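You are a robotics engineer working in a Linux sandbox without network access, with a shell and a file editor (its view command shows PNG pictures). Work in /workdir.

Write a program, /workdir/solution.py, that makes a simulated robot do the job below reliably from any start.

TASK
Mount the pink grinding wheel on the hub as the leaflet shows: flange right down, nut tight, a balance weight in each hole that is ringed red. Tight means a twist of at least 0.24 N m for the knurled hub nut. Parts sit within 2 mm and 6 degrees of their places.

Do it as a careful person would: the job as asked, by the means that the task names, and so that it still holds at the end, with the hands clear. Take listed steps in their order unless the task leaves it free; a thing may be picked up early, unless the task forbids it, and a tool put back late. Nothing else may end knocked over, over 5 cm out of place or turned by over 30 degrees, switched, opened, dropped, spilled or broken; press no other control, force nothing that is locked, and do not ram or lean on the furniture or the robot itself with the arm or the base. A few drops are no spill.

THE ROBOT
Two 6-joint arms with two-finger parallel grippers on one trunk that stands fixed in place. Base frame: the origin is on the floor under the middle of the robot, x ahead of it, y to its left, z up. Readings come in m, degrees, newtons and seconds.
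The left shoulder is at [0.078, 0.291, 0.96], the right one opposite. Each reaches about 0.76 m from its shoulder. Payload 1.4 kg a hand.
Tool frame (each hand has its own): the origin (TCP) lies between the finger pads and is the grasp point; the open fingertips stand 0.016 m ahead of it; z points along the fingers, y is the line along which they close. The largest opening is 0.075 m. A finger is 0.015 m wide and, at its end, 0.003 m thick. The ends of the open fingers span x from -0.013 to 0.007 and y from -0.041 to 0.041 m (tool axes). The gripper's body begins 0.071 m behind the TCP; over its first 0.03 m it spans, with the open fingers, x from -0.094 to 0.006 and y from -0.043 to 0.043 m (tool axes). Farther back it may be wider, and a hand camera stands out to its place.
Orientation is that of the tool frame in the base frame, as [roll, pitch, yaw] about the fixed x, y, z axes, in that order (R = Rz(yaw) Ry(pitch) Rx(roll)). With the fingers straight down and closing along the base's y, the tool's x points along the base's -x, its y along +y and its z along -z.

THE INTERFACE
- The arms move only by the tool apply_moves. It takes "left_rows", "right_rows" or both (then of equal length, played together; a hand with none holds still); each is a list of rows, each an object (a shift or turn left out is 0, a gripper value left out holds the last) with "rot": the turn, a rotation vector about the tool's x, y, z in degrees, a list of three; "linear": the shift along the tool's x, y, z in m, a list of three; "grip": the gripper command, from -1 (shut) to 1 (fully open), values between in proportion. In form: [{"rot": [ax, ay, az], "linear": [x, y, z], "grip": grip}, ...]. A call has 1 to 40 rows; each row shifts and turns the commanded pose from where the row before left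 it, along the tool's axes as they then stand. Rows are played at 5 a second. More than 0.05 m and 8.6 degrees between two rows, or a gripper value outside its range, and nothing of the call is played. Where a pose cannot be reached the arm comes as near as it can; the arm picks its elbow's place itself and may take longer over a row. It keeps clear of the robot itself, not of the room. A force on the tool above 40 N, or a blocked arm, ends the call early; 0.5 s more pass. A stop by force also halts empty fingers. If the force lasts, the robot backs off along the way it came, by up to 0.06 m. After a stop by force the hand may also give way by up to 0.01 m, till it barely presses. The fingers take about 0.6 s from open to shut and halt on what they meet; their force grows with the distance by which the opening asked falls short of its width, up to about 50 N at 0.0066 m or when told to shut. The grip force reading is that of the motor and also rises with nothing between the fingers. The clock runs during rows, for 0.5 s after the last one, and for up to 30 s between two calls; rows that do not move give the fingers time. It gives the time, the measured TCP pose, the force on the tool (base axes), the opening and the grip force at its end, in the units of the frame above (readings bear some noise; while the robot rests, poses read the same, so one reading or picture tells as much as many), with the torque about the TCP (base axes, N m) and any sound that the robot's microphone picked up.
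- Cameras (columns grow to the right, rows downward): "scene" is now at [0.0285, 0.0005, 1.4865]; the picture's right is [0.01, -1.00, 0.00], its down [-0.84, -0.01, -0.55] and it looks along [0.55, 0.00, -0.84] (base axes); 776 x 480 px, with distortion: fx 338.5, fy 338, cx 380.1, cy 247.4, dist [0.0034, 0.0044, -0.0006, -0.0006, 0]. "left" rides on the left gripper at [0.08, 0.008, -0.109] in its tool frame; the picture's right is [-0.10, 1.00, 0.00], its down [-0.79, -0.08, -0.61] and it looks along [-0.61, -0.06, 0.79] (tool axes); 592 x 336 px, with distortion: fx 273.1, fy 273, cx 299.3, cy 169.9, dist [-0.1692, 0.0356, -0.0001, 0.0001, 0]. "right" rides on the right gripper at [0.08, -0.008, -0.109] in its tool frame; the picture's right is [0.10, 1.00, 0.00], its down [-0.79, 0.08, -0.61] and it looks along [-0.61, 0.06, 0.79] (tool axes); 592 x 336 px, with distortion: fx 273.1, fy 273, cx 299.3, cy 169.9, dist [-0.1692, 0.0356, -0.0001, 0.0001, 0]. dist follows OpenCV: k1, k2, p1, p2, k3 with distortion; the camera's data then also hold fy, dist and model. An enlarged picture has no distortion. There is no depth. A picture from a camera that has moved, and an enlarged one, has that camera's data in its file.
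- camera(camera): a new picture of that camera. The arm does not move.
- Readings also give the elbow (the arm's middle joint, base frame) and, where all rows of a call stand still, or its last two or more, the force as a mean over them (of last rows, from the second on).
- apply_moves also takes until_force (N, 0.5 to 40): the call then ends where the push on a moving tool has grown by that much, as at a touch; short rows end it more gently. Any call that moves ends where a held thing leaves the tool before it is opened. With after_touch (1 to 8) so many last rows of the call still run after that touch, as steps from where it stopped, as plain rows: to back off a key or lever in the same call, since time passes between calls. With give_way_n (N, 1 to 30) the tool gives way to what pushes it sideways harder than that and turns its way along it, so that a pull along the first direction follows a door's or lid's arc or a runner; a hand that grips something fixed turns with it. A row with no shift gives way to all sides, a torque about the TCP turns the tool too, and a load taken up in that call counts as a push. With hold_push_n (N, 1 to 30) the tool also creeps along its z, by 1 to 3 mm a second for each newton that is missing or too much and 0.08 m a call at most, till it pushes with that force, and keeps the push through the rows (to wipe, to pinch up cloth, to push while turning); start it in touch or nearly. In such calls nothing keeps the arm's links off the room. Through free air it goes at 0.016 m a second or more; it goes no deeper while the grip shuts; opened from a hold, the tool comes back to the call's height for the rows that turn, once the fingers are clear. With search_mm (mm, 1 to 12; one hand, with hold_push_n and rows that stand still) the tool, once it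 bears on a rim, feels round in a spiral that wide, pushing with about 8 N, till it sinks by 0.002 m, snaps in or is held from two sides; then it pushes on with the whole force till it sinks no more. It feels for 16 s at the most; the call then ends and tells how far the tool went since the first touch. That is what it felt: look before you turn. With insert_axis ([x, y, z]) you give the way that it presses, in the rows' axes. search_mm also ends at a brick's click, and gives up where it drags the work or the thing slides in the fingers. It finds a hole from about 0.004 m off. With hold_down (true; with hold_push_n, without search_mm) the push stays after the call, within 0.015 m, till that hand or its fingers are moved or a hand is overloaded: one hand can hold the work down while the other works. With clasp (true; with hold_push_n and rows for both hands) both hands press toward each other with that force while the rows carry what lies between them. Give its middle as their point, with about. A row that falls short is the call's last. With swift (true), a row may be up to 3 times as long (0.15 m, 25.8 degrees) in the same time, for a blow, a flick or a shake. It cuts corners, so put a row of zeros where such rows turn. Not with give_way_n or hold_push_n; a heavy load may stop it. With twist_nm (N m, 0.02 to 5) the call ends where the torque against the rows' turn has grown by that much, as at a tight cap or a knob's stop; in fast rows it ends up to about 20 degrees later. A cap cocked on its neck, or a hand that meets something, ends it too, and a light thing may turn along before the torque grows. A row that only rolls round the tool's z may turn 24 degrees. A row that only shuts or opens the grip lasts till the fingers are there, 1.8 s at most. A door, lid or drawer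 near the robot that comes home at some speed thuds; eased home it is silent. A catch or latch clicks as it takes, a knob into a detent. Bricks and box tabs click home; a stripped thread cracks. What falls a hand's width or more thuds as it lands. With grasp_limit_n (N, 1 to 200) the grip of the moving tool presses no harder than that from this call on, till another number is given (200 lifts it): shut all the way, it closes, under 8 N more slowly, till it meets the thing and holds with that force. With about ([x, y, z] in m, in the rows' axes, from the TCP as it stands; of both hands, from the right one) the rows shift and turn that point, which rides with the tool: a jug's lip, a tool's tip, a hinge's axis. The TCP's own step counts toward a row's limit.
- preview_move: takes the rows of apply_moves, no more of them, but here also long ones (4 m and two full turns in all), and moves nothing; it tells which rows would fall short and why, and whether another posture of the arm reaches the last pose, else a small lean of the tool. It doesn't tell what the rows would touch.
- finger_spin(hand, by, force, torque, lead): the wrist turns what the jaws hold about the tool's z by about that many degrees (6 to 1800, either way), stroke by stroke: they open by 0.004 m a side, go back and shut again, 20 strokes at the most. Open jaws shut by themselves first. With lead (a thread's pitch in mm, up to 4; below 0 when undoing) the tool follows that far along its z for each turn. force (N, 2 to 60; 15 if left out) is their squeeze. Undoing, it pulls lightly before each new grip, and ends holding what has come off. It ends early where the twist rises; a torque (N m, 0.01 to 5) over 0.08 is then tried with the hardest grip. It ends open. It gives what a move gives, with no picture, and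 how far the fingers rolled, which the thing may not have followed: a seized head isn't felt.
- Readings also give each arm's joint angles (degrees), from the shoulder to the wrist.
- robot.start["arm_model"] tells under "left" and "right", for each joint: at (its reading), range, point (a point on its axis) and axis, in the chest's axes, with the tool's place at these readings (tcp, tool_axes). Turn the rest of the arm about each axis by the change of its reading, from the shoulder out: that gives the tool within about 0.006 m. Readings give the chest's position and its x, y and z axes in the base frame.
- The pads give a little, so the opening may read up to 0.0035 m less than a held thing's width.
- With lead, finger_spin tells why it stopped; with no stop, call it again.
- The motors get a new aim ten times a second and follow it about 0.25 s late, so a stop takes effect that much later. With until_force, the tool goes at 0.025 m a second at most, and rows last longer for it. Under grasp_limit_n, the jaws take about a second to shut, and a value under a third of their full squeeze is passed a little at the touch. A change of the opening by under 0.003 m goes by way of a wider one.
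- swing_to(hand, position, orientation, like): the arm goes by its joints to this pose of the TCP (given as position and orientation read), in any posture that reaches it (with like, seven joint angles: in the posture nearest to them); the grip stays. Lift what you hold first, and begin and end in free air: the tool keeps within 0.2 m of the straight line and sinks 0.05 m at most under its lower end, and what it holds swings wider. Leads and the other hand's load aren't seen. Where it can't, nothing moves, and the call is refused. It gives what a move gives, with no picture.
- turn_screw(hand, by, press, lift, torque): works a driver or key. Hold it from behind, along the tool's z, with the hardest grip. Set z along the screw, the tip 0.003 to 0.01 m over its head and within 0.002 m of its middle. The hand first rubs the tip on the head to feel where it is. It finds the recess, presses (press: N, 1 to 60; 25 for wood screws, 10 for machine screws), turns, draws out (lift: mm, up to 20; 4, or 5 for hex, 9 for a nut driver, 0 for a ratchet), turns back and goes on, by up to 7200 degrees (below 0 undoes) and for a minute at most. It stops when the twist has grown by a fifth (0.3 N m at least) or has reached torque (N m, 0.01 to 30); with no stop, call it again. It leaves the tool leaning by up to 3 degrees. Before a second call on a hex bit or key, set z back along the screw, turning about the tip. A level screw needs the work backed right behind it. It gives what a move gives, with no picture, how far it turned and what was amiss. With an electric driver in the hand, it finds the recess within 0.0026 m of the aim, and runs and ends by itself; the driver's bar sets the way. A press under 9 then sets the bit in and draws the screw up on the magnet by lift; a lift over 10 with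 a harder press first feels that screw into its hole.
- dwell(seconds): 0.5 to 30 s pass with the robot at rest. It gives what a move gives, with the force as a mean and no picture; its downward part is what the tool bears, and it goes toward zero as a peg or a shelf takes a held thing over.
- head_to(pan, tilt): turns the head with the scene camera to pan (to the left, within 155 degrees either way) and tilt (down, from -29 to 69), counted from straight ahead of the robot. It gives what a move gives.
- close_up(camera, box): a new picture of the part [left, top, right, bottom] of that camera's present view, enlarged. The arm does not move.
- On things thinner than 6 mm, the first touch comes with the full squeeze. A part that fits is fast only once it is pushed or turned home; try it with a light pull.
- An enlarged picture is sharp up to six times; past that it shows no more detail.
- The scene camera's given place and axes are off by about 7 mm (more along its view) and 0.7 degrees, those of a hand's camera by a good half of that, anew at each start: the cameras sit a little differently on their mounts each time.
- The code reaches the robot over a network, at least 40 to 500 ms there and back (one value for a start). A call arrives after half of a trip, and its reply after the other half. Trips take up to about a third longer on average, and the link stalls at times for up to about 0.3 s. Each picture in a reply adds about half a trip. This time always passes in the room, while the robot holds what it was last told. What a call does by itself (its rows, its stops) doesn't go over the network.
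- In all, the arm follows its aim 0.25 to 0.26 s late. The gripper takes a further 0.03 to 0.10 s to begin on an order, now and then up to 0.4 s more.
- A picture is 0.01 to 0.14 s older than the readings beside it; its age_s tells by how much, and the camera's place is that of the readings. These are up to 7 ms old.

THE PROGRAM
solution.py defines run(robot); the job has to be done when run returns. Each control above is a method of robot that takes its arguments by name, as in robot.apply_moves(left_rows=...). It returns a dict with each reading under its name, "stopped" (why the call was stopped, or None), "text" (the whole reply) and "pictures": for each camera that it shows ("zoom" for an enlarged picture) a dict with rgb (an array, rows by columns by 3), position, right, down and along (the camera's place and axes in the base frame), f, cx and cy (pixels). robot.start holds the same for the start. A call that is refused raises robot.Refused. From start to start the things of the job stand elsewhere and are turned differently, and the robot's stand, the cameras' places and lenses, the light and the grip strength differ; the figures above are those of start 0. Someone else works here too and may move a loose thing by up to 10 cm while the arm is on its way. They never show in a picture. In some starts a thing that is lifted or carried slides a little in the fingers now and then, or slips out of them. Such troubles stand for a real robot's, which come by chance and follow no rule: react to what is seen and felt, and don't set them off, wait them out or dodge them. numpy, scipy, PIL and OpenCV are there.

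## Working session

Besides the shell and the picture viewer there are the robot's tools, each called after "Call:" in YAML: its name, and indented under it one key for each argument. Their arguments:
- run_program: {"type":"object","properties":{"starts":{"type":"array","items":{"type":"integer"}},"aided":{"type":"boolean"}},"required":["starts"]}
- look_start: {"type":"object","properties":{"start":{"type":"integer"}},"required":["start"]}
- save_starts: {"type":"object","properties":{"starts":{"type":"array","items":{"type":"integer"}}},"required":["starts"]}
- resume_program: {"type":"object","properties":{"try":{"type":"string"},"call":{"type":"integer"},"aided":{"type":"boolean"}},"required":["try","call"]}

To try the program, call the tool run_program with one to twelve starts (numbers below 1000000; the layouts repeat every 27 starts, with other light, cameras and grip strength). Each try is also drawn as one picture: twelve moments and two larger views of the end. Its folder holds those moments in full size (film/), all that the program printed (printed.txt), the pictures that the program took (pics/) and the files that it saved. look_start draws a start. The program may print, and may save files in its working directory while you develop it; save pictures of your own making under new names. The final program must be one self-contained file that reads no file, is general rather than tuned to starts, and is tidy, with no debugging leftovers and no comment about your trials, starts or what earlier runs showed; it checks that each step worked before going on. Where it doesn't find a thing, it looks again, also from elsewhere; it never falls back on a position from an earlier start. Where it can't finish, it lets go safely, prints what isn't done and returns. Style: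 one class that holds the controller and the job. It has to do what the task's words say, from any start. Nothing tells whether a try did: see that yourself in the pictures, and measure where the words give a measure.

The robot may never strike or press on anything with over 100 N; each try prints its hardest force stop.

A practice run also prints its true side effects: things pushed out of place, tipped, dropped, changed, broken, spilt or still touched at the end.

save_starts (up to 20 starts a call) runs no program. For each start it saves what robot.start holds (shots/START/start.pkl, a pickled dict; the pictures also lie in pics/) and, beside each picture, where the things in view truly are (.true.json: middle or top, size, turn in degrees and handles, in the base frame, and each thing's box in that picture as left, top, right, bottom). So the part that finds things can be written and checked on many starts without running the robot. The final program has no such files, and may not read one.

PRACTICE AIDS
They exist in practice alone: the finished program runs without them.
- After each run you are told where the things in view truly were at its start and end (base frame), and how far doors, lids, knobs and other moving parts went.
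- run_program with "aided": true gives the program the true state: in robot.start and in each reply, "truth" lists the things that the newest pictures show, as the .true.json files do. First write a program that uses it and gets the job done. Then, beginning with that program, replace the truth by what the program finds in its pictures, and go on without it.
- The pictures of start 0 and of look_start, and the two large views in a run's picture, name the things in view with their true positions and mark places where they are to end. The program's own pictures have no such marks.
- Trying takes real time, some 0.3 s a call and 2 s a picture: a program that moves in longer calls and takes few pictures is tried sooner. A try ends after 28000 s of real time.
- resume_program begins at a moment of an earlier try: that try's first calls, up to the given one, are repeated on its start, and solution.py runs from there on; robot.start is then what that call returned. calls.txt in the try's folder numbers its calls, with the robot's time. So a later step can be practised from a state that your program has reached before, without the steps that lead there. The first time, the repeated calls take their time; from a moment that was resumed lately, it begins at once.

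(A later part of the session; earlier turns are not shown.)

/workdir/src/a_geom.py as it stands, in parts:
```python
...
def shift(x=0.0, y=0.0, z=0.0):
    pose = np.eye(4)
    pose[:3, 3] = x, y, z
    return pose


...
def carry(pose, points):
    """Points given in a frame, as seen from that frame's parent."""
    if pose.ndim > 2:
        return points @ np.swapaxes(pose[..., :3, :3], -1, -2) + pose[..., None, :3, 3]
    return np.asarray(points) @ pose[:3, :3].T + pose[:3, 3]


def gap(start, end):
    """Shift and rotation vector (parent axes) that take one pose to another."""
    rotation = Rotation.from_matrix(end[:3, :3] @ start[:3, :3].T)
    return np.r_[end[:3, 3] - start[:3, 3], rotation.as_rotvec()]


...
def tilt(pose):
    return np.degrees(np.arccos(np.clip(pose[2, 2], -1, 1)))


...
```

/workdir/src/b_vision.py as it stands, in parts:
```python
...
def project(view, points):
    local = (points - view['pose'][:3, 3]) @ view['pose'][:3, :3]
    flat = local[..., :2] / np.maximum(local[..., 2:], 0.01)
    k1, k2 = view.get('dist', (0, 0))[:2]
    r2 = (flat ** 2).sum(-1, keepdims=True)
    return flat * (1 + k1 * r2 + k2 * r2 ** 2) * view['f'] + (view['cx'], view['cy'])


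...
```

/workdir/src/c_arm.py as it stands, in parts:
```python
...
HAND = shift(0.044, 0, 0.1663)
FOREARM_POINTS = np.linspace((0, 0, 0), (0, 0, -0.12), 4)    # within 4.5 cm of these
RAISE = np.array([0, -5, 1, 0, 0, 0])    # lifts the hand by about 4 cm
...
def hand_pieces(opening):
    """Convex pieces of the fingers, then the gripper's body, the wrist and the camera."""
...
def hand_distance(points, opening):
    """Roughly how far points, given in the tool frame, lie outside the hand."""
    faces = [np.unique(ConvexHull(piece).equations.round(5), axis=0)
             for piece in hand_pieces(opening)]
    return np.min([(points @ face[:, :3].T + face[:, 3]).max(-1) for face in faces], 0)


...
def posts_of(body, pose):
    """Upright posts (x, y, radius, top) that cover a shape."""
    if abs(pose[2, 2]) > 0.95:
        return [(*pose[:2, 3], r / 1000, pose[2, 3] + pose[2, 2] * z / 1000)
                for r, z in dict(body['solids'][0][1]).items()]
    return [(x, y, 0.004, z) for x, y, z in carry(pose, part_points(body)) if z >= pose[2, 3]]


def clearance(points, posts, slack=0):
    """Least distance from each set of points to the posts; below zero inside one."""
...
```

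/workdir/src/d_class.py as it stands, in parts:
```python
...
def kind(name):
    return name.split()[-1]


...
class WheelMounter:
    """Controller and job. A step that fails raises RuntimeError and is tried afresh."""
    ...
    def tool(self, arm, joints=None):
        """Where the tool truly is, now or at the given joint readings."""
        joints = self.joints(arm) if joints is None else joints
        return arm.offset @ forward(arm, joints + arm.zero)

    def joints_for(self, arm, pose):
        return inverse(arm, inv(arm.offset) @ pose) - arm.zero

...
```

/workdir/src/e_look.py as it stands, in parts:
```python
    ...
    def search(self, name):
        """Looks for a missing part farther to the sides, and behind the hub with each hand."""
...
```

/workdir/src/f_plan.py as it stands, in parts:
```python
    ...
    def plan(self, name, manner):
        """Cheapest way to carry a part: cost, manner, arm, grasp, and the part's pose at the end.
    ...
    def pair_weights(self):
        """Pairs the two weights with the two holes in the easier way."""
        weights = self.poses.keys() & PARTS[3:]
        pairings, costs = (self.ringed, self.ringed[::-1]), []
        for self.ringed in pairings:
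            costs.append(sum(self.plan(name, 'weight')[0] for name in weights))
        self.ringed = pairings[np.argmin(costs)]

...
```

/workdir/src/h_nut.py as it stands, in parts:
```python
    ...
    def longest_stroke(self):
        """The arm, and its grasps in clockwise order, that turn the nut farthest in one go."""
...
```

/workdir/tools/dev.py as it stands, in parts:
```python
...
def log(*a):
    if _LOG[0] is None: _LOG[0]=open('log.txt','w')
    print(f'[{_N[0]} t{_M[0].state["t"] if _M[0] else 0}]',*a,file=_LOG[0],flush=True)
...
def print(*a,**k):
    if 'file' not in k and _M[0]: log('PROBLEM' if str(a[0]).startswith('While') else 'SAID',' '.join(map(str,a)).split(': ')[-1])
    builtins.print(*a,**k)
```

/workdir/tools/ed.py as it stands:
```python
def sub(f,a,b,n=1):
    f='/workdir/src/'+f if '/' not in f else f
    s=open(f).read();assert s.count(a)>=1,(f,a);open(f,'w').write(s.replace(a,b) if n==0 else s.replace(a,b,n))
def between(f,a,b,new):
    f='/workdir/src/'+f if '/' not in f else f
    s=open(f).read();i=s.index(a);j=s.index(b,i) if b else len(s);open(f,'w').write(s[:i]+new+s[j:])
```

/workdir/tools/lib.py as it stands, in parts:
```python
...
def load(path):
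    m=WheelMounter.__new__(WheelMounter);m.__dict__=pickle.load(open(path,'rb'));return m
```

View /tmp/a.jpg

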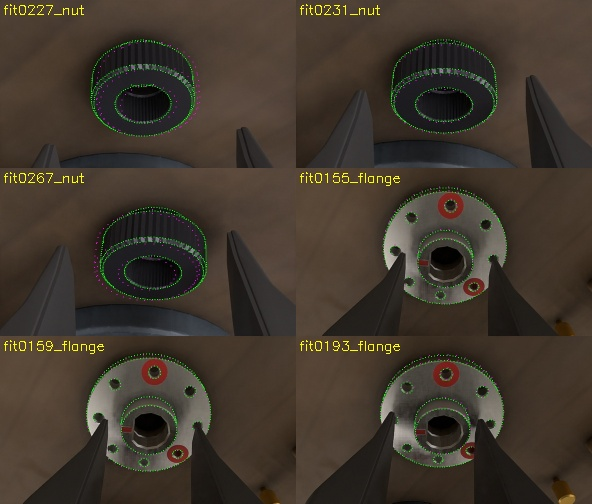

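```bash
cd /workdir && cat tools/lib.py; cp runs/070_start115/cp0221_nut.pkl data/cp/s115_221.pkl; cp runs/070_start118/cp0147_flange.pkl data/cp/s118_147.pkl; cat > /tmp/t.py <<'E'
import sys,json,pickle,glob
src=''.join(open(f).read() for f in sorted(glob.glob('src/*.py')))
exec(src)
np.set_printoptions(precision=1,suppress=True,linewidth=200)
def ld(p):
    m=WheelMounter.__new__(WheelMounter);m.__dict__=pickle.load(open(p,'rb'));return m
for cp,run,n,name,op in(('data/cp/s115_221.pkl','070_start115',232,'nut',.048),('data/cp/s118_147.pkl','070_start118',158,'flange',.05)):
    m=ld(cp)
    cost,manner,arm,grasp,end=m.plan(name,name)
    T=m.poses[name]@grasp
    print(run,cost,{k:(v[:3,3]*1000).round() for k,v in m.poses.items()})
    for i,p in enumerate(hand_pieces(op)):
        pts=np.vstack([np.linspace(a,b,15) for a in p for b in p])
        W=carry(T,pts)
        out=[]
        for k in m.poses:
            if k==name: continue
            out.append((k,round(1000*float(clearance(W,posts_of(m.shapes[k],m.poses[k]))),1),round(1000*float(clearance(carry(T,p),posts_of(m.shapes[k],m.poses[k]))),1)))
        out.append(('clutter',round(1000*float(clearance(W,m.clutter)),1),0))
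        print(i,[o for o in out if o[1]<20])
E
python3 /tmp/t.py; python3 - <<'E'
import json
for l in open('runs/070_start118/plays.jsonl'):
    d=json.loads(l)
    if 149<=d['n']<=196: print(d['n'],d['who'],d['F'],d['M'])
E
```

```text
import glob,pickle,sys
exec(''.join(open(f).read() for f in sorted(glob.glob('/workdir/src/*.py'))))
np.set_printoptions(precision=2,suppress=True,linewidth=170)
def mkview(p,frame=np.eye(4)):
    v=dict(p);T=np.eye(4);T[:3]=np.c_[p['right'],p['down'],p['along'],p['position']];v['pose']=frame@T;return v
def overlay(view,items,sc=2):
    im=cv2.resize(view['rgb'][...,::-1],None,fx=sc,fy=sc,interpolation=cv2.INTER_CUBIC)
    for body,pose,others,col in items:
        for u,v in outline(view,body,pose,others)[1]:
            if abs(u)<1e4 and abs(v)<1e4: cv2.circle(im,(int((u+.5)*sc),int((v+.5)*sc)),1,col,-1)
    return im
def load(path):
    m=WheelMounter.__new__(WheelMounter);m.__dict__=pickle.load(open(path,'rb'));return m
070_start115 4.2160335115746665 {'hub': array([501.,  40., 734.]), 'wheel': array([501.,  41., 804.]), 'flange': array([501.,  41., 812.]), 'nut': array([438., 114., 732.]), 'first weight': array([ 387., -176.,  734.]), 'second weight': array([ 460., -238.,  733.])}
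0 [('wheel', 18.8, 18.8)]
1 [('wheel', 15.6, 15.6)]
2 [('wheel', 10.8, 10.8)]
3 [('wheel', 4.3, 7.2)]
4 [('wheel', 7.2, 7.2)]
5 []
6 []
7 []
8 [('wheel', 16.7, 16.7)]
9 [('wheel', 15.0, 16.7)]
10 [('flange', 18.9, 24.4)]
11 []
12 []
070_start118 11.237510671616388 {'hub': array([512., -47., 725.]), 'wheel': array([512., -47., 795.]), 'flange': array([ 570., -174.,  727.]), 'nut': array([361., -48., 726.]), 'first weight': array([ 516., -300.,  723.]), 'second weight': array([ 462., -179.,  724.])}
0 []
1 []
2 []
3 [('wheel', 19.1, 19.1)]
4 [('wheel', 9.6, 18.0)]
5 []
6 []
7 []
8 []
9 [('wheel', 16.1, 17.5)]
10 [('wheel', 15.2, 15.2)]
11 []
12 []
149 follow [3.4, 2.6, -0.6] [0.01, -0.04, -0.02]
152 follow [3.6, 1.3, -0.4] [-0.06, 0.08, 0.02]
154 follow [8.8, 4.3, 5.1] [0.41, 0.14, 0.11]
156 follow [-6.1, -2.8, 3.4] [0.38, 0.01, 0.07]
158 follow [-1.6, -1.2, 4.6] [0.35, 0.01, 0.1]
160 tap [1.8, 0.4, 0.7] [0.02, -0.1, -0.04]
162 tap [-4.9, -1.7, -0.5] [0.03, -0.03, 0.0]
164 tap [-7.5, -3.3, -0.2] [-0.01, -0.02, 0.02]
166 tap [-2.2, -0.9, 2.8] [0.31, -0.05, 0.12]
168 tap [4.3, 1.5, 0.9] [0.06, 0.02, 0.03]
170 tap [0.0, -0.3, 1.7] [0.39, -0.05, 0.09]
172 tap [0.6, 0.8, -0.1] [0.11, 0.02, 0.03]
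174 tap [-2.3, -1.1, -0.4] [-0.01, 0.08, 0.01]
176 tap [-2.5, 0.5, 0.3] [-0.05, 0.1, -0.01]
178 follow [5.1, 1.9, 2.9] [0.37, -0.01, 0.1]
180 follow [3.4, 1.5, 3.8] [0.39, 0.02, 0.07]
182 tap [-1.1, 0.2, 1.1] [-0.03, 0.03, -0.02]
184 tap [1.9, 1.1, 2.1] [0.3, -0.03, 0.06]
186 tap [-2.8, -1.3, 0.4] [0.02, 0.02, -0.03]
188 tap [2.9, 0.1, 1.0] [0.04, 0.02, -0.02]
190 tap [5.6, 2.1, 1.1] [0.08, 0.11, -0.01]
192 tap [-0.5, 0.4, 0.3] [0.0, 0.02, 0.0]
194 tap [1.2, 0.0, 0.5] [0.01, 0.03, 0.02]
196 follow [-5.3, -0.6, -4.0] [-0.01, -0.03, 0.04]
```

```bash
cd /workdir && for r in 062 065 066 070; do python3 tools/sm.py $r | grep -E '^==|s40|s39 \||s3[0-9] \||s2[0-9] \||force' | grep -B1 -vE '^==' | grep -v '^--' | cut -c1-200; done; cat tools/mc.py; ls data/mc | head
```

```text
== 062_start81 <wh .14 -4.1 -20.8> 
  #211 nu l25 c1.3: s3 s40 | s35 d R <fl .76 -0.0 0.3> <nu .76 -0.1 9.8> 
== 062_start84 <wh .25 0.5 -23.0> 
  #517 se l30 c2.5: s1 s25 | s11 d W R <fl .77 0.3 1.1> <se .55 0.5 0.9>
== 062_start85 <wh .16 -3.5 -21.1> 
  #519 se r40 c13.5: s1 s7 | s47 d W (#595 'stopped in row 25 (right hand): the force on the tool passed its limit ) W R (#603 'stopped in row 7 (right hand): the force on the tool passed its limit a)
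  #606 !! the right arm was stopped in row 12 (right hand): the force on the tool passed its limit at 40 N (the readings are from after the stop); the commanded pose is now the measured one (#608 'sto
  #611 !! the right arm was stopped in row 9 (right hand): the force on the tool passed its limit at 40 N (the readings are from after the stop); the commanded pose is now the measured one (#613 'stop
  #616 !! the right arm was stopped in row 14 (right hand): the force on the tool passed its limit at 40 N (the readings are from after the stop); the commanded pose is now the measured one (#618 'sto
  #621 !! the right arm was stopped in row 11 (right hand): the force on the tool passed its limit at 40 N (the readings are from after the stop); the commanded pose is now the measured one (#623 'sto
  #626 !! the right arm was stopped in row 7 (right hand): the force on the tool passed its limit at 40 N (the readings are from after the stop); the commanded pose is now the measured one (#628 'stop
  #631 !! the right arm was stopped in row 11 (right hand): the force on the tool passed its limit at 40 N (the readings are from after the stop); the commanded pose is now the measured one (#633 'sto
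  #636 !! the right arm was stopped in row 11 (right hand): the force on the tool passed its limit at 40 N (the readings are from after the stop); the commanded pose is now the measured one (#638 'sto
  #641 !! the right arm was stopped in row 10 (right hand): the force on the tool passed its limit at 40 N (the readings are from after the stop); the commanded pose is now the measured one (#643 'sto
  #646 !! the right arm was stopped in row 13 (right hand): the force on the tool passed its limit at 40 N (the readings are from after the stop); the commanded pose is now the measured one (#648 'sto
  #651 !! the right arm was stopped in row 11 (right hand): the force on the tool passed its limit at 40 N (the readings are from after the stop); the commanded pose is now the measured one (#654 'sto
== 062_start86 <wh .18 0.1 -24.3> 
  #202 nu l25 c2.4: s3 s40 | s11 d W R <fl .69 0.1 1.2> <nu .81 0.1 10.0> 
== 062_start88 <wh .16 -2.7 -25.3> 
  #183 nu l25 c3.4: s1 s40 | s29 d R <fl .63 0.0 1.2> <nu .74 -0.0 10.1> 
== 062_start89 <wh .16 -5.5 -18.2> 
  #246 fl l45 c215.6: (#248 'stopped in row 24 (left hand): the force on the tool passed its limit a) s1 
  #326 fl l45 c200.7: (#328 'stopped in row 24 (left hand): the force on the tool passed its limit a) s40 (#384 'stopped in row 10 (left hand): the arm was blocked (hand on something o) (#386 'stopped
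  #418 fl l45 c207.4: s40 (#470 'stopped in row 9 (left hand): the arm was blocked (hand on something ou) (#472 'stopped in row 24 (left hand): the arm was blocked (hand on something o) 
  #504 fl l45 c201.7: (#506 'stopped in row 24 (left hand): the force on the tool passed its limit a) s40 (#552 'stopped in row 9 (left hand): the force on the tool passed its limit at) (#562 'stopped
  #596 fl l45 c201.3: s40 (#646 'stopped in row 9 (left hand): the arm was blocked (hand on something ou) (#648 'stopped in row 23 (left hand): the arm was blocked (hand on something o) 
  #680 fl l45 c216.9: s40 
== 065_start91 <wh .16 -4.4 -16.8> 
  #107 fl r5 c8.2: s1 s40 | s14 d s14 d W R <fl .84 0.3 0.5> 
== 066_start107 <wh .15 -25.6 -9.9> 
  #305 nu l35 c5.2: s3 s21 | s14 d W R <fl .65 0.2 0.9> <nu .78 0.1 9.8> 
== 066_start108 <wh .18 -2.7 -21.9> 
  #242 nu l25 c1.3: s3 s40 | s56 d W R <fl .79 0.1 0.5> <nu .79 -0.0 9.9> 
== 066_start113 <wh .21 -0.3 -23.7> 
  #175 nu l25 c4.4: s1 s40 | s29 d R <fl .68 0.1 0.8> <nu .75 -0.0 9.9> 
== 070_start115 <wh .16 -1.3 -21.5> 
  #221 nu l20 c4.2: s1 s40 | (#283 'stopped in row 4 (left hand): the force on the tool passed its limit at) s24 d W W s32 d R <fl .78 -0.2 0.7> <nu .78 0.1 9.9> 
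== 070_start118 <wh .13 -5.8 -21.8> 
  #147 fl r5 c11.2: s1 s40 | s17 d s38 d W R <fl .82 0.2 0.7> 
# mc.py PART N : plan costs after random moves of that part
exec(open('/workdir/tools/lib.py').read())
def cases(tag,N):
    name={'first':'first weight'}.get(tag,tag);r={'flange':.038,'nut':.016,'first':.006}[tag]
    for f in sorted(glob.glob(f'/workdir/data/mc/{tag}_*.pkl')):
        L=int(f[-6:-4]);rng=np.random.default_rng(L);k=0
        for _ in range(100):
            m=load(f)
            a,d=rng.uniform(0,2*np.pi),rng.uniform(.05,.1)
            P=shift(d*np.cos(a),d*np.sin(a))@m.poses[name]@turn('z',rng.uniform(-20,20))
            posts=np.array(m.clutter+[p for o in m.poses if o not in(name,*m.mounted) for p in posts_of(m.shapes[o],m.poses[o])])
            if (norm(posts[:,:2]-P[:2,3],axis=1)-posts[:,2]).min()<r+.003 or P[0,3]<m.poses['hub'][0,3]-.2: continue
            m.poses[name]=P;yield L,k,m,name;k+=1
            if k==N: break
if __name__=='__main__':
    C=[]
    for L,k,m,name in cases(sys.argv[1],int(sys.argv[2])):
        if 'weight' in name: m.pair_weights()
        c,_,a,G,E=m.plan(name,kind(name))[:5];C.append(c);P=m.poses[name]
        if c>float(sys.argv[3]): print(L,k,'c%.0f'%c,a.name[0],'l%d'%(180-tilt(G)),'at',(P[:2,3]*1000).astype(int),'from hub',((P-m.poses['hub'])[:2,3]*1000).astype(int),m.joints_for(a,P@G).astype(int),'stop' if E[2,3]<m.bench+.03 else '',flush=True)
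    C=np.array(C);print(len(C),[(t,int((C>t).sum())) for t in(10,20,30,50,100,300)])
first_00.pkl
first_01.pkl
first_02.pkl
first_03.pkl
first_04.pkl
first_05.pkl
first_06.pkl
first_07.pkl
first_08.pkl
first_09.pkl
```

```bash
cd /workdir && for a in "066_start108 242" "066_start113 175" "062_start81 211" "062_start86 202" "062_start88 183"; do set -- $a; echo == $1; awk -F'[][ ]' -v A=$2 '$2>=A && $2<=A+52' runs/$1/log.txt | grep -vE ' fit |grip' | cut -c1-170 | sed -n '1p;6,12p' ;  awk -F'[][ ]' -v A=$2 '$2>=A+40 && $2<=A+56' runs/$1/log.txt | grep -E 'settle|grip'; python3 - <<E
import json
print([(d['F'],d['M']) for d in map(json.loads,open('runs/$1/plays.jsonl')) if $2+14<=d['n']<=$2+22])
E
done
```

```text
== 066_start108
[242 t352.4] PLAN nut 1.3 left lean 25 [-39.  37. 108.  10. -13. -21.] [-31.  41.  76.  35.  -3.   1.] [501.48  46.7  834.64]
[250 t369.6]   settle 3 calls, left [ 1.7 -0.9 -1.4 -0.2 -0.3  0.6]
[251 t372.5]     follow l 1 [-40.  37. 108.  11. -13. -21.] err [-0.16 -0.24 -0.42  1.41 -0.19  0.03] bias [-0.1  0.  -0.2 -0.1  0.1 -0. ] lag [0.7 1.5 1.2 1.7 1.3 0.9]
[253 t374.8]     follow l 1 [-39.  37. 107.  12. -13. -21.] err [ 0.11 -0.6  -0.06  1.35  0.55 -0.06] bias [-0.1  0.1 -0.2 -0.2  0.  -0. ] lag [0.7 1.5 1.2 1.7 1.3 0.9]
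[255 t377.1]     follow l 1 [-40.  37. 107.  12. -13. -21.] err [-0.34 -0.62 -0.04  1.32  0.38 -0.02] bias [-0.1  0.1 -0.2 -0.2 -0.  -0. ] lag [0.7 1.6 1.2 1.8 1.4 0.9]
[257 t379.5]     follow l 1 [-40.  37. 108.  11. -14. -21.] err [ 0.07 -0.6   0.07  1.08 -0.09  0.1 ] bias [-0.1  0.1 -0.2 -0.3  0.  -0. ] lag [0.7 1.6 1.2 1.9 1.3 0.9]
[259 t381.8]     follow l 1 [-40.  37. 107.  12. -14. -21.] err [-0.13 -0.55 -0.03  1.26 -0.12 -0.09] bias [-0.1  0.2 -0.2 -0.4  0.  -0. ] lag [0.7 1.6 1.2 1.9 1.3 0.9]
[261 t384.2]     follow l 1 [-40.  37. 107.  12. -14. -21.] err [ 0.13 -0.54 -0.04  1.22  0.07  0.04] bias [-0.1  0.2 -0.2 -0.4  0.  -0. ] lag [0.7 1.6 1.2 1.9 1.3 0.9]
[291 t419.6]   settle 40 calls, left [ 3.1 -3.  -0.3 -1.7  0.  -0.2]
[292 t421.5]   grip (0,) 0.0311 50.1
[([-3.8, 1.9, 2.5], [-0.04, -0.36, 0.06]), ([-1.0, 0.3, 2.9], [-0.07, -0.3, 0.07]), ([-1.4, -0.3, 4.8], [-0.04, -0.28, 0.05]), ([-0.8, -1.7, 1.2], [-0.04, -0.33, 0.08])]
== 066_start113
[175 t248.2] PLAN nut 4.4 left lean 25 [-43.  57.  70.  44. -22. -76.] [-30.  42.  76.  37.  -5. -17.] [511.88  58.65 835.08]
[182 t267.4]     follow l 1 [-44.  55.  72.  45. -22. -76.] err [-0.5  -0.67  0.17  1.25 -0.01 -0.28] bias [ 0.1  0.  -0.3 -0.   0.1 -0.1] lag [0.4 1.5 1.  1.4 1.3 1.1]
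[184 t269.9]     follow l 1 [-44.  55.  72.  45. -23. -76.] err [-0.23 -0.69  0.    1.48  0.7   0.15] bias [ 0.1  0.1 -0.3 -0.1 -0.  -0.1] lag [0.4 1.6 1.  1.5 1.3 1.1]
[186 t272.4]     follow l 1 [-44.  55.  72.  45. -23. -76.] err [-0.44 -0.66  0.02  1.4  -0.11 -0.11] bias [ 0.1  0.1 -0.3 -0.2 -0.  -0.1] lag [0.4 1.6 1.  1.5 1.3 1.1]
[188 t275.0]     follow l 1 [-44.  55.  72.  45. -23. -76.] err [-0.45 -0.64  0.01  1.47  0.07  0.05] bias [ 0.1  0.2 -0.3 -0.3 -0.  -0.1] lag [0.4 1.6 1.  1.6 1.3 1.1]
[190 t277.5]     follow l 1 [-44.  55.  72.  45. -23. -76.] err [-0.46 -0.65  0.    1.49 -0.04 -0.02] bias [ 0.1  0.2 -0.3 -0.3 -0.  -0.1] lag [0.4 1.7 1.  1.6 1.3 1.1]
[192 t280.1]     follow l 1 [-44.  55.  72.  45. -23. -76.] err [-0.47 -0.61 -0.03  1.48  0.03 -0.  ] bias [ 0.1  0.2 -0.3 -0.4 -0.  -0.1] lag [0.5 1.7 1.  1.7 1.3 1.1]
[194 t282.6]     follow l 1 [-44.  56.  72.  45. -23. -76.] err [-0.46 -0.55 -0.16  1.64 -0.06 -0.05] bias [ 0.2  0.2 -0.3 -0.5 -0.  -0.1] lag [0.5 1.7 1.  1.7 1.3 1.1]
[222 t318.8]   settle 40 calls, left [ 5.8  0.5 -3.8 -1.4 -0.1  0.4]
[223 t320.2]   grip (0,) 0.0304 60.0
[([-2.1, 0.3, 2.6], [0.16, -0.24, 0.11]), ([-3.1, 0.5, 3.3], [0.11, -0.27, 0.11]), ([-3.5, 2.1, 3.2], [0.09, -0.27, 0.11]), ([-3.6, 0.2, 3.5], [0.09, -0.32, 0.16])]
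== 062_start81
[211 t301.1] PLAN nut 1.3 left lean 25 [-39.  38. 108.   9. -13. -20.] [-31.  41.  76.  35.  -3.   1.] [510.95  49.12 832.69]
[219 t318.1]   settle 3 calls, left [ 1.1 -2.5  2.3 -0.  -0.2 -0.3]
[220 t321.0]     follow l 1 [-39.  37. 108.  10. -13. -20.] err [-0.14 -0.86  0.43  0.67  0.01 -0.29] bias [ 0.1 -0.  -0.2 -0.2 -0.   0.1] lag [0.4 1.7 1.4 1.4 1.2 1. ]
[222 t323.4]     follow l 1 [-39.  37. 108.  10. -13. -20.] err [-0.01 -0.81 -0.03  1.41 -0.05 -0.02] bias [ 0.1  0.1 -0.2 -0.3 -0.   0.1] lag [0.4 1.7 1.4 1.5 1.2 1. ]
[224 t325.8]     follow l 1 [-39.  37. 108.  10. -13. -20.] err [ 0.06 -0.85  0.    1.42  0.05  0.04] bias [ 0.1  0.1 -0.2 -0.3 -0.   0.1] lag [0.4 1.8 1.4 1.5 1.2 1. ]
[226 t328.2]     follow l 1 [-39.  37. 108.  10. -13. -20.] err [-0.02 -0.82 -0.06  1.47 -0.16  0.  ] bias [ 0.1  0.2 -0.2 -0.4 -0.   0.1] lag [0.4 1.8 1.4 1.6 1.2 1. ]
[228 t330.7]     follow l 1 [-39.  37. 108.  10. -13. -20.] err [ 0.02 -0.83  0.    1.37  0.1  -0.  ] bias [ 0.1  0.2 -0.2 -0.5 -0.   0.1] lag [0.4 1.9 1.4 1.6 1.2 1. ]
[230 t333.2]     follow l 1 [-39.  37. 108.  10. -13. -20.] err [-0.17 -0.81 -0.09  1.51 -0.25 -0.11] bias [ 0.1  0.3 -0.2 -0.5 -0.   0.1] lag [0.4 1.9 1.4 1.7 1.2 1. ]
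[260 t370.8]   settle 40 calls, left [ 1.3 -3.5 -2.9 -1.4  0.6 -0.4]
[261 t372.1]   grip (0,) 0.0307 49.8
[([-5.7, 2.4, 5.5], [-0.14, -0.5, 0.06]), ([-5.3, 4.4, 5.1], [-0.12, -0.51, 0.08]), ([-6.2, 3.6, 5.6], [-0.1, -0.58, 0.11]), ([-5.1, 2.3, 6.3], [-0.16, -0.55, 0.09])]
== 062_start86
[202 t271.8] PLAN nut 2.4 left lean 25 [-43.  56.  72.  43. -22. -76.] [-30.  41.  77.  35.  -1. -10.] [512.56  41.57 841.02]
[210 t289.2]   settle 3 calls, left [ 0.7  1.3 -0.8  0.3  0.2  0.1]
[211 t292.1]     follow l 1 [-44.  55.  73.  44. -22. -76.] err [-0.43 -0.62 -0.05  1.17  0.12 -0.38] bias [ 0.2 -0.  -0.5  0.1  0.   0. ] lag [0.4 1.5 1.  1.2 1.2 1.1]
[213 t294.5]     follow l 1 [-44.  55.  73.  44. -23. -76.] err [-0.26 -0.6  -0.09  1.19  0.03  0.1 ] bias [ 0.2  0.  -0.5  0.  -0.   0. ] lag [0.4 1.6 1.  1.3 1.2 1.1]
[215 t297.2]     tap [ 0.33  0.64  0.   -1.09  0.    0.  ] got [ 0.01 -0.02 -0.04  0.04 -0.01  0.01]
[217 t299.9]     tap [ 0.34  0.61  0.   -1.08  0.    0.  ] got [-0.08  0.04 -0.03  0.01 -0.   -0.07]
[219 t302.6]     tap [ 0.38  0.56  0.   -1.02  0.    0.  ] got [ 0.04  0.11 -0.14  0.12  0.14  0.08]
[221 t305.2]     tap [ 0.41  0.53  0.   -0.99  0.    0.  ] got [-0.11  0.09 -0.21  0.14 -0.1  -0.11]
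[251 t343.8]   settle 40 calls, left [ 1.7  4.8 -3.4 -2.2 -1.3  0. ]
[252 t345.6]   grip (0,) 0.0305 60.5
[([1.0, -1.5, 0.4], [0.01, -0.09, 0.03]), ([-0.6, 1.6, -0.4], [-0.01, -0.13, 0.04]), ([1.8, -2.9, 0.9], [0.04, -0.07, 0.0]), ([1.9, -2.4, 0.8], [0.06, -0.05, 0.03])]
== 062_start88
[183 t247.3] PLAN nut 3.4 left lean 25 [-25.  34. 116.   2.   2.  -4.] [-27.  40.  77.  35.  13.  20.] [492.78  51.22 838.45]
[190 t263.8]     follow l 1 [-25.  32. 116.   4.   2.  -4.] err [-0.28 -1.39 -0.03  1.75  0.08 -0.1 ] bias [-0.   0.1 -0.2 -0.1 -0.2 -0.1] lag [0.4 1.8 1.2 2.1 1.3 1.1]
[192 t266.3]     follow l 1 [-25.  32. 116.   4.   2.  -4.] err [-0.02 -1.72  0.03  2.04 -0.06 -0.01] bias [-0.   0.2 -0.2 -0.2 -0.2 -0.1] lag [0.4 1.9 1.2 2.1 1.3 1.1]
[194 t268.5]     follow l 1 [-25.  32. 116.   4.   2.  -4.] err [ 0.17 -1.72  0.01  2.06  0.19  0.1 ] bias [-0.   0.3 -0.2 -0.3 -0.2 -0.1] lag [0.4 1.9 1.2 2.2 1.3 1.1]
[196 t270.8]     follow l 1 [-25.  32. 116.   4.   3.  -4.] err [-0.11 -1.73  0.03  2.03  0.22  0.01] bias [-0.   0.3 -0.2 -0.4 -0.2 -0.1] lag [0.4 2.  1.2 2.3 1.3 1.1]
[198 t273.1]     follow l 1 [-24.  32. 116.   4.   3.  -4.] err [ 0.3  -1.68  0.01  2.01  0.36  0.13] bias [-0.   0.4 -0.2 -0.5 -0.2 -0.1] lag [0.4 2.  1.2 2.3 1.3 1.1]
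[200 t275.6]     follow l 1 [-25.  32. 116.   4.   3.  -4.] err [-0.1  -1.64 -0.05  2.05  0.44  0.06] bias [-0.   0.5 -0.2 -0.5 -0.2 -0.1] lag [0.4 2.1 1.2 2.4 1.3 1.1]
[202 t277.9]     follow l 1 [-24.  32. 116.   4.   3.  -4.] err [ 0.17 -1.66  0.    2.01  0.43  0.02] bias [-0.   0.5 -0.2 -0.6 -0.2 -0.1] lag [0.4 2.1 1.2 2.4 1.3 1.1]
[230 t312.7]   settle 40 calls, left [ 2.8 -0.2 -8.3  1.2 -0.9  1.1]
[231 t314.6]   grip (0,) 0.0299 53.7
[([-6.8, 4.2, 9.9], [-0.64, -0.51, -0.13]), ([-4.7, 3.6, 10.2], [-0.66, -0.47, -0.11]), ([-6.2, 3.9, 9.5], [-0.69, -0.47, -0.15]), ([-6.3, 4.5, 10.5], [-0.72, -0.51, -0.23])]
```

```bash
cd /workdir && cat > /tmp/t.py <<'E'
exec(open('tools/lib.py').read())
import json,re,os
np.set_printoptions(precision=1,suppress=True,linewidth=200)
for run,n,name,op in(('070_start115',221,'nut',.048),('070_start118',147,'flange',.05),('066_start108',242,'nut',.048),('066_start113',175,'nut',.048),('062_start81',211,'nut',.048),('062_start86',202,'nut',.048),('062_start88',183,'nut',.048),('065_start91',107,'flange',.05)):
    f=glob.glob(f'runs/{run}/cp{n:04d}*')
    if not f: print(run,'no cp');continue
    m=load(f[0]);cost,manner,arm,grasp,end=m.plan(name,name)
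    P={d['n']:d for d in map(json.loads,open(f'runs/{run}/plays.jsonl'))}
    print(run,round(cost,1),{k:(v[:3,3]*1000).round() for k,v in m.poses.items()})
    k=0
    for l in open(f'runs/{run}/log.txt'):
        c=int(l[1:].split()[0])
        if n<c<n+50 and ' fit '+name in l:
            at=np.array(re.search(r'at \[(.*?)\]',l).group(1).split(),float)/1000
            arm.offset=shift(*m.poses[name][:3,3]-at)@arm.offset
            k+=1
            if k in(5,7,9) and c-1 in P:
                T=m.tool(arm,np.array(P[c-1]['after']))
                a=np.radians(np.arange(0,360,1.));rim=carry(inv(T)@m.poses['wheel'],np.c_[62.5*np.cos(a),62.5*np.sin(a),8*np.sign(m.poses['wheel'][2,2])+0*a]/1000)
                d=hand_distance(rim,op);i=d.argmin()
                low=carry(T,np.vstack(hand_pieces(op)))[:,2].min()-m.poses[name][2,3]
                print('  ',c,'rim dist %.1f'%(d[i]*1000),'at',rim[i]*1000,'lowest %.1f'%(low*1000),'F',P[c-1]['F'],'left',gap(T,m.poses[name]@grasp)[:3]*1000, 'x at y=0,±24,±35:',[rim[np.where(abs(rim[:,1]-y)<.0008,rim[:,0],-1).argmax()][[0,2]]*1000 for y in(-.035,-.024,0,.024,.035)])
E
python3 /tmp/t.py
```

```text
070_start115 4.2 {'hub': array([501.,  40., 734.]), 'wheel': array([501.,  41., 804.]), 'flange': array([501.,  41., 812.]), 'nut': array([438., 114., 732.]), 'first weight': array([ 387., -176.,  734.]), 'second weight': array([ 460., -238.,  733.])}
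   233 rim dist 8.2 at [-52.8 -21.3 -33.6] lowest 8.9 F [-4.9, 1.9, 5.3] left [ 0.8 -0.9 -7. ] x at y=0,±24,±35: [array([-53.7, -32.5]), array([-52.8, -33.5]), array([-57. , -33.3]), array([-72.2, -29.2]), array([-87.6, -24.4])]
   237 rim dist 8.5 at [-53.5 -21.1 -34.2] lowest 8.2 F [-4.0, 1.5, 5.2] left [ 1.5 -1.  -6.3] x at y=0,±24,±35: [array([-54.6, -33.1]), array([-53.5, -34.1]), array([-57.8, -34. ]), array([-72.9, -30. ]), array([-88.4, -25.2])]
   241 rim dist 8.4 at [-53.5 -21.  -34.3] lowest 8.1 F [-6.8, 2.5, 5.3] left [ 1.6 -0.9 -6.2] x at y=0,±24,±35: [array([-54.6, -33.1]), array([-53.5, -34.2]), array([-57.4, -34.1]), array([-73. , -30.1]), array([-88.4, -25.3])]
070_start118 11.2 {'hub': array([512., -47., 725.]), 'wheel': array([512., -47., 795.]), 'flange': array([ 570., -174.,  727.]), 'nut': array([361., -48., 726.]), 'first weight': array([ 516., -300.,  723.]), 'second weight': array([ 462., -179.,  724.])}
   159 rim dist 19.1 at [-72.8 -20.4 -43.1] lowest 21.8 F [-1.6, -1.2, 4.6] left [ 1.3 -0.1 -9.8] x at y=0,±24,±35: [array([-74.6, -43.5]), array([-72.9, -43.2]), array([-75.9, -43.1]), array([-89.7, -43.9]), array([-104.2,  -44.8])]
   163 rim dist 19.8 at [-74.2 -14.7 -43.8] lowest 20.6 F [-4.9, -1.7, -0.5] left [-4.3 -1.8 -9.1] x at y=0,±24,±35: [array([-77.6, -43.9]), array([-74.8, -43.8]), array([-75.9, -44.1]), array([-87.5, -45.4]), array([-98.3, -46.3])]
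   167 rim dist 19.7 at [-75.  -12.  -45.1] lowest 19.2 F [-2.2, -0.9, 2.8] left [-6.6 -2.5 -7.6] x at y=0,±24,±35: [array([-79.2, -45.2]), array([-76.2, -45. ]), array([-76.2, -45.3]), array([-86.3, -46.2]), array([-95.6, -47. ])]
066_start108 1.3 {'hub': array([501.,  47., 735.]), 'wheel': array([501.,  47., 805.]), 'flange': array([501.,  47., 813.]), 'nut': array([408.,  49., 738.]), 'first weight': array([372., -87., 734.]), 'second weight': array([ 501., -182.,  733.])}
   254 rim dist 11.0 at [-54.8  22.5 -31.5] lowest 6.5 F [-1.9, 0.8, 4.6] left [ 3.3 -0.8 -3.3] x at y=0,±24,±35: [array([-89.3, -16.9]), array([-74.2, -23.5]), array([-58.8, -30. ]), array([-54.8, -31.5]), array([-55.7, -31. ])]
   258 rim dist 11.0 at [-54.8  22.7 -31.6] lowest 5.7 F [-3.8, 1.9, 2.5] left [ 3.  -1.1 -2.8] x at y=0,±24,±35: [array([-90.5, -16.9]), array([-74.5, -23.9]), array([-59. , -30.3]), array([-54.8, -31.6]), array([-55.6, -31. ])]
   262 rim dist 11.0 at [-54.8  22.6 -31.6] lowest 5.7 F [-1.4, -0.3, 4.8] left [ 3.  -1.2 -2.9] x at y=0,±24,±35: [array([-90.5, -17. ]), array([-74.5, -23.9]), array([-59. , -30.3]), array([-54.8, -31.6]), array([-55.6, -30.9])]
066_start113 4.4 {'hub': array([512.,  59., 735.]), 'wheel': array([512.,  59., 805.]), 'flange': array([512.,  59., 813.]), 'nut': array([450.,  -5., 734.]), 'first weight': array([ 383., -118.,  734.]), 'second weight': array([381., -79., 734.])}
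   187 rim dist 8.7 at [-53.3  23.6 -33.5] lowest 7.8 F [-2.4, 0.6, 2.9] left [ 5.5  0.1 -4.9] x at y=0,±24,±35: [array([-89.1, -18.4]), array([-73.1, -25.6]), array([-57.5, -32.2]), array([-53.3, -33.5]), array([-54.1, -32.9])]
   191 rim dist 8.7 at [-53.4  23.6 -33.6] lowest 7.7 F [-2.1, 0.3, 2.6] left [ 5.6  0.1 -4.8] x at y=0,±24,±35: [array([-89.3, -18.5]), array([-73.2, -25.6]), array([-57.7, -32.2]), array([-53.4, -33.6]), array([-54.2, -32.9])]
   195 rim dist 8.8 at [-53.5  23.7 -33.7] lowest 7.5 F [-3.5, 2.1, 3.2] left [ 5.6  0.2 -4.7] x at y=0,±24,±35: [array([-89.3, -18.6]), array([-73.3, -25.8]), array([-57.8, -32.3]), array([-53.5, -33.7]), array([-54.3, -33. ])]
062_start81 1.4 {'hub': array([512.,  50., 733.]), 'wheel': array([511.,  49., 803.]), 'flange': array([511.,  49., 811.]), 'nut': array([419.,  51., 735.]), 'first weight': array([381., -84., 732.]), 'second weight': array([ 512., -179.,  731.])}
   223 rim dist 10.8 at [-53.8  21.6 -30.5] lowest 8.0 F [-4.4, 1.9, 4.6] left [ 2.3 -1.9 -4.7] x at y=0,±24,±35: [array([-84.5, -16.7]), array([-70.9, -22.9]), array([-57.1, -29.1]), array([-53.9, -30.5]), array([-55.2, -29.9])]
   227 rim dist 10.7 at [-53.8  20.6 -30.6] lowest 7.8 F [-5.7, 2.4, 5.5] left [ 2.2 -1.8 -4.7] x at y=0,±24,±35: [array([-84.4, -16.9]), array([-70.8, -23. ]), array([-57.1, -29.2]), array([-53.8, -30.6]), array([-55.1, -29.9])]
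   231 rim dist 10.6 at [-53.7  20.5 -30.7] lowest 7.7 F [-6.2, 3.6, 5.6] left [ 2.  -2.  -4.6] x at y=0,±24,±35: [array([-84.4, -17. ]), array([-70.8, -23.2]), array([-57. , -29.3]), array([-53.7, -30.6]), array([-55., -30.])]
062_start86 2.4 {'hub': array([514.,  41., 741.]), 'wheel': array([513.,  41., 811.]), 'flange': array([513.,  41., 819.]), 'nut': array([450., -22., 741.]), 'first weight': array([381., -96., 740.]), 'second weight': array([ 383., -135.,  739.])}
   214 rim dist 8.7 at [-52.2  24.6 -31.8] lowest 8.2 F [-6.5, 5.5, 0.2] left [ 3.6  0.6 -5. ] x at y=0,±24,±35: [array([-90.6, -14.7]), array([-72.6, -23.1]), array([-56.8, -30.1]), array([-52.2, -31.8]), array([-52.8, -31.3])]
   218 rim dist 9.0 at [-52.8  24.8 -32.2] lowest 7.6 F [1.0, -1.5, 0.4] left [ 3.9  1.  -4.4] x at y=0,±24,±35: [array([-91.3, -15. ]), array([-74.1, -23.1]), array([-57.5, -30.5]), array([-52.9, -32.2]), array([-53.5, -31.7])]
   222 rim dist 9.1 at [-53.1  25.3 -32.5] lowest 7.2 F [1.8, -2.9, 0.9] left [ 3.9  1.4 -4. ] x at y=0,±24,±35: [array([-93.6, -14.5]), array([-74.5, -23.4]), array([-58.2, -30.6]), array([-53.1, -32.5]), array([-53.7, -31.9])]
062_start88 3.4 {'hub': array([492.,  51., 738.]), 'wheel': array([493.,  51., 808.]), 'flange': array([493.,  51., 816.]), 'nut': array([429., 124., 738.]), 'first weight': array([ 379., -165.,  738.]), 'second weight': array([ 451., -226.,  737.])}
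   195 rim dist 7.0 at [-49.9 -42.4 -31.4] lowest 12.7 F [-8.1, 4.5, 9.2] left [ 3.  -0.4 -9.5] x at y=0,±24,±35: [array([-50.4, -31.3]), array([-52.6, -30.5]), array([-65. , -25.2]), array([-54.5, -29. ]), array([-54.5, -29. ])]
   199 rim dist 7.2 at [-49.9 -42.4 -31.3] lowest 12.2 F [-6.8, 4.2, 9.9] left [ 3.1 -0.2 -9.2] x at y=0,±24,±35: [array([-50.5, -31.3]), array([-52.7, -30.5]), array([-65.1, -25.5]), array([-54.6, -28.7]), array([-54.6, -28.7])]
   203 rim dist 7.1 at [-50.  -42.4 -31.4] lowest 12.0 F [-6.2, 3.9, 9.5] left [ 3.1 -0.1 -9.1] x at y=0,±24,±35: [array([-50.5, -31.4]), array([-52.7, -30.6]), array([-65.1, -25.6]), array([-54.6, -28.8]), array([-54.6, -28.8])]
065_start91 8.2 {'hub': array([497., -66., 740.]), 'wheel': array([497., -65., 810.]), 'flange': array([ 554., -193.,  743.]), 'nut': array([347., -66., 743.]), 'first weight': array([ 447., -198.,  740.]), 'second weight': array([ 501., -321.,  739.])}
   119 rim dist 19.9 at [-74.7 -13.2 -44.4] lowest 21.1 F [-0.1, 0.2, -0.1] left [-4.5 -1.2 -9.2] x at y=0,±24,±35: [array([-78.2, -44.5]), array([-75.5, -44.3]), array([-76.2, -44.7]), array([-87.1, -45.8]), array([-97.5, -46.8])]
   123 rim dist 19.9 at [-75.  -13.6 -44.8] lowest 20.3 F [5.4, 0.6, 0.5] left [-3.8 -0.8 -8.3] x at y=0,±24,±35: [array([-78.5, -45. ]), array([-75.7, -44.8]), array([-76.5, -45. ]), array([-88., -46.]), array([-98.7, -46.8])]
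   127 rim dist 20.1 at [-75.4 -13.  -44.9] lowest 19.4 F [0.5, -0.4, -0.1] left [-4.  -0.9 -7.4] x at y=0,±24,±35: [array([-79. , -45.2]), array([-76.2, -45. ]), array([-76.9, -45. ]), array([-87.6, -45.8]), array([-98. , -46.4])]
```

```bash
cd /workdir && ls data/mc | sed 's/_.*//' | uniq -c; ls data/cps | wc -l; ls data/cps | head -5; cat > /tmp/t.py <<'E'
exec(open('tools/lib.py').read())
old=finger_sections
def new(opening):
    return np.array([[[(x, side * (opening * 500 + t), z) for x in (slant, 5) for t in (0, thick)]
                      for z, slant, thick in ((16.5, -8, 3), (4, -18, 5), (-6, -25, 6.6),
                                              (-20, -34, 12), (-32,-54,17),(-44,-74,22),(-56, -94, 25), (-71, -94, 25))]
                     for side in (-1, 1)]) / 1000
for tag,name in(('nut','nut'),('flange','flange'),('first','first weight')):
  for f in sorted(glob.glob(f'data/mc/{tag}_*.pkl')):
    out=[]
    for finger_sections in(old,new):
        m=load(f)
        if tag=='first': m.pair_weights()
        s=''
        for nm in([name,'second weight'] if tag=='first' else [name]):
            if nm not in m.poses: continue
            c,_,a,G,E=m.plan(nm,kind(nm));s+=' c%.1f %s%d%s'%(c,a.name[0],round(180-tilt(G)),'S' if E[2,3]<m.bench+.03 else '')
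            m.poses[nm]=E;m.mounted.append(nm)
        if tag=='nut':
            a,g=m.longest_stroke();s+=' stroke %d'%len(g)
        out.append(s)
    print(f[8:-4],'|'.join(out),flush=True)
E
time python3 /tmp/t.py
```

```text
     26 first
     26 flange
     26 nut
268
050_start54_cp0013_wheel.pkl
050_start54_cp0090_flange.pkl
050_start54_cp0125_flange.pkl
050_start54_cp0222_nut.pkl
050_start54_cp0284_nut.pkl
nut_00  c4.7 l25 stroke 21| c5.2 l30 stroke 21
nut_01  c2.1 l25 stroke 19| c2.1 l25 stroke 19
nut_02  c3.0 l25 stroke 18| c3.0 l25 stroke 18
nut_03  c1.5 l20 stroke 31| c1.5 l20 stroke 31
nut_04  c3.7 l20 stroke 21| c3.7 l20 stroke 21
nut_05  c5.2 l25 stroke 21| c5.5 r30 stroke 21
nut_06  c2.6 l25 stroke 19| c2.6 l25 stroke 19
nut_07  c4.7 l25 stroke 23| c5.2 l30 stroke 23
nut_08  c2.4 r25 stroke 18| c2.4 r25 stroke 18
nut_09  c2.8 l25 stroke 21| c2.8 l25 stroke 21
nut_10  c1.1 r20 stroke 20| c1.1 r20 stroke 20
nut_11  c3.6 l20 stroke 31| c3.6 l20 stroke 31
nut_12  c1.4 l25 stroke 20| c1.4 l25 stroke 20
nut_13  c2.2 l20 stroke 32| c2.2 l20 stroke 32
nut_14  c4.7 l25 stroke 18| c4.7 l25 stroke 18
nut_16  c4.3 l25 stroke 20| c4.3 l25 stroke 20
nut_17  c1.1 l25 stroke 30| c1.1 l25 stroke 30
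nut_18  c2.5 l20 stroke 21| c2.5 l20 stroke 21
nut_19  c1.3 l20 stroke 32| c1.3 l20 stroke 32
nut_20  c2.9 l25 stroke 19| c2.9 l25 stroke 19
nut_21  c5.6 l25 stroke 29| c5.6 l25 stroke 29
nut_22  c1.8 l20 stroke 31| c1.8 l20 stroke 31
nut_23  c1.6 l20 stroke 32| c1.6 l20 stroke 32
nut_24  c1.3 l25 stroke 19| c1.3 l25 stroke 19
nut_25  c1.9 l20 stroke 21| c1.9 l20 stroke 21
nut_26  c2.4 l25 stroke 19| c2.4 l25 stroke 19
flange_00  c12.4 r30S| c12.4 r30S
flange_01  c13.4 r40S| c13.4 r40S
flange_02  c99.0 r55S| c99.0 r55S
flange_03  c1.0 l20| c1.0 l20
flange_04  c2.1 r30| c2.1 r30
flange_05  c2.2 r30| c2.2 r30
flange_06  c2.3 r35| c2.3 r35
flange_07  c2.5 r35| c2.5 r35
flange_08  c13.9 r40S| c13.9 r40S
flange_09  c12.3 r30S| c12.3 r30S
flange_10  c11.4 r20S| c11.4 r20S
flange_11  c2.5 l25| c2.5 l25
flange_12  c2.3 r30| c2.3 r30
flange_13  c2.3 l35| c2.3 l35
flange_14  c2.1 r35| c2.1 r35
flange_16  c2.3 r35| c2.3 r35
flange_17  c16.5 l45S| c16.5 l45S
flange_18  c1.6 r35| c1.6 r35
flange_19  c1.9 l25| c1.9 l25
flange_20  c11.3 r20S| c11.3 r20S
flange_21  c13.4 r40S| c13.4 r40S
flange_22  c1.8 l30| c1.8 l30
flange_23  c3.4 l30| c3.4 l30
flange_24  c13.4 r35S| c13.4 r35S
flange_25  c1.7 r35| c1.7 r35
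flange_26  c15.6 r40S| c15.6 r40S
first_00  c1.8 l25 c8.4 r45| c1.8 l25 c8.4 r45
first_01  c14.4 r50 c2.9 l35| c14.4 r50 c2.9 l35
first_02  c3.4 l35 c10.8 r50| c3.4 l35 c10.8 r50
first_03  c2.7 l30 c4.3 l0| c2.7 l30 c4.3 l0
first_04  c2.1 l25 c8.8 r45| c2.1 l25 c8.8 r45
first_05  c9.3 r45 c2.0 l25| c9.3 r45 c2.0 l25
first_06  c2.4 l25 c8.9 r45| c2.4 l25 c8.9 r45
first_07  c10.8 r35 c2.3 l25| c10.8 r35 c2.3 l25
first_08  c2.5 l30 c9.2 r40| c2.5 l30 c9.2 r40
first_09  c2.5 l20 c9.2 r45| c2.5 l20 c9.2 r45
first_10  c3.6 l40 c9.1 r45| c3.6 l40 c9.1 r45
first_11  c2.0 l25 c3.3 l5| c2.0 l25 c3.3 l5
first_12  c2.0 l25 c9.4 r45| c2.0 l25 c9.4 r45
first_13  c3.9 l5 c2.1 l25| c3.9 l5 c2.1 l25
first_14  c2.3 l25 c9.1 r40| c2.3 l25 c9.1 r40
first_16  c2.2 l25 c9.5 r45| c2.2 l25 c9.5 r45
first_17  c8.9 l15 c2.5 l25| c8.9 l15 c2.5 l25
first_18  c2.6 l25 c8.6 r40| c2.6 l25 c8.6 r40
first_19  c2.5 l25 c3.1 l5| c2.5 l25 c3.1 l5
first_20  c9.6 r45 c2.1 l25| c9.6 r45 c2.1 l25
first_21  c9.1 r45 c3.4 l25| c9.1 r45 c3.4 l25
first_22  c7.8 l15 c2.2 l25| c7.8 l15 c2.2 l25
first_23  c3.4 l5 c2.2 l25| c3.4 l5 c2.2 l25
first_24  c2.7 l30 c10.5 r50| c2.7 l30 c10.5 r50
first_25  c2.2 l25 c9.2 r45| c2.2 l25 c9.2 r45
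first_26  c2.8 l30 c10.7 r50| c2.8 l30 c10.7 r50
real	2m43.854s
user	2m42.042s
sys	0m0.786s
```

```bash
cd /workdir && python3 - <<'E'
exec(open('tools/ed.py').read())
sub('src/c_arm.py','''                      for z, slant, thick in ((16.5, -8, 3), (4, -18, 5), (-6, -25, 6.6),
                                              (-25, -37, 14), (-50, -54, 25), (-71, -70, 25))]
                     for side in (-1, 1)]) / 1000''','''                      for z, slant, thick in FINGER_CUTS] for side in (-1, 1)]) / 1000''')
sub('src/c_arm.py','''FOREARM_POINTS =''','''FINGER_CUTS = [(16.5, -8, 3), (4, -18, 5), (-6, -25, 6.6), (-20, -34, 12), (-32, -54, 17),
               (-44, -74, 22), (-56, -94, 25), (-71, -94, 25)]    # z, least x, thickness (mm)
FOREARM_POINTS =''')
E
cat > /tmp/t.py <<'E'
exec(open('tools/lib.py').read())
for run,n,name,op in(('070_start115',221,'nut',.048),('070_start118',147,'flange',.05),('066_start108',242,'nut',.048),('066_start113',175,'nut',.048),('062_start81',211,'nut',.048),('062_start86',202,'nut',.048),('062_start88',183,'nut',.048),('065_start91',107,'flange',.05)):
    m=load(glob.glob(f'runs/{run}/cp{n:04d}*')[0]);cost,manner,arm,grasp,end=m.plan(name,name)
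    T=m.poses[name]@grasp
    a=np.radians(np.arange(0,360,1.));rim=carry(inv(T)@m.poses['wheel'],np.c_[62.5*np.cos(a),62.5*np.sin(a),8*np.sign(m.poses['wheel'][2,2])+0*a]/1000)
    d=hand_distance(rim,op);print(run,'c%.1f'%cost,arm.name,round(180-tilt(grasp)),'rim %.1f'%(d.min()*1000),m.joints_for(arm,T).round(),end[:3,3])
s=pickle.load(open('shots/0/start.pkl','rb'))
class R: start=s
m=WheelMounter(R);arm=m.arms[0]
v=dict(arm.lens,pose=m.tool(arm)@arm.lens['pose']);im=cv2.resize(v['rgb'][...,::-1],None,fx=2,fy=2)
for p in hand_pieces(.075)[:-2]:
    cv2.polylines(im,[cv2.convexHull(np.int32(2*project(v,carry(m.tool(arm),p))))],True,(0,255,0),1)
cv2.imwrite('/tmp/a.jpg',im)
E
python3 /tmp/t.py
```

```text
070_start115 c4.5 left 25 rim 1.4 [-23.  35. 114.   5.  12.  18.] [0.5  0.04 0.83]
070_start118 c11.4 right 20 rim 13.1 [16. 58. 65. 39. 11. 23.] [ 0.36 -0.15  0.72]
066_start108 c1.7 left 30 rim 6.9 [-42.  37. 110.   8. -22. -36.] [0.5  0.05 0.83]
066_start113 c4.6 right 30 rim 2.9 [36. 44. 99.  9. -5. -8.] [0.51 0.06 0.84]
062_start81 c1.8 left 30 rim 6.8 [-42.  37. 110.   7. -22. -36.] [0.51 0.05 0.83]
062_start86 c2.8 right 35 rim 7.3 [ 36.  41. 107.  -2.  -1.  -1.] [0.51 0.04 0.84]
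062_start88 c3.7 left 30 rim 4.2 [-22.  32. 121.  -5.  10.  11.] [0.49 0.05 0.84]
065_start91 c11.8 right 20 rim 12.8 [16. 58. 66. 39. 12. 24.] [0.35 0.03 0.74]
```

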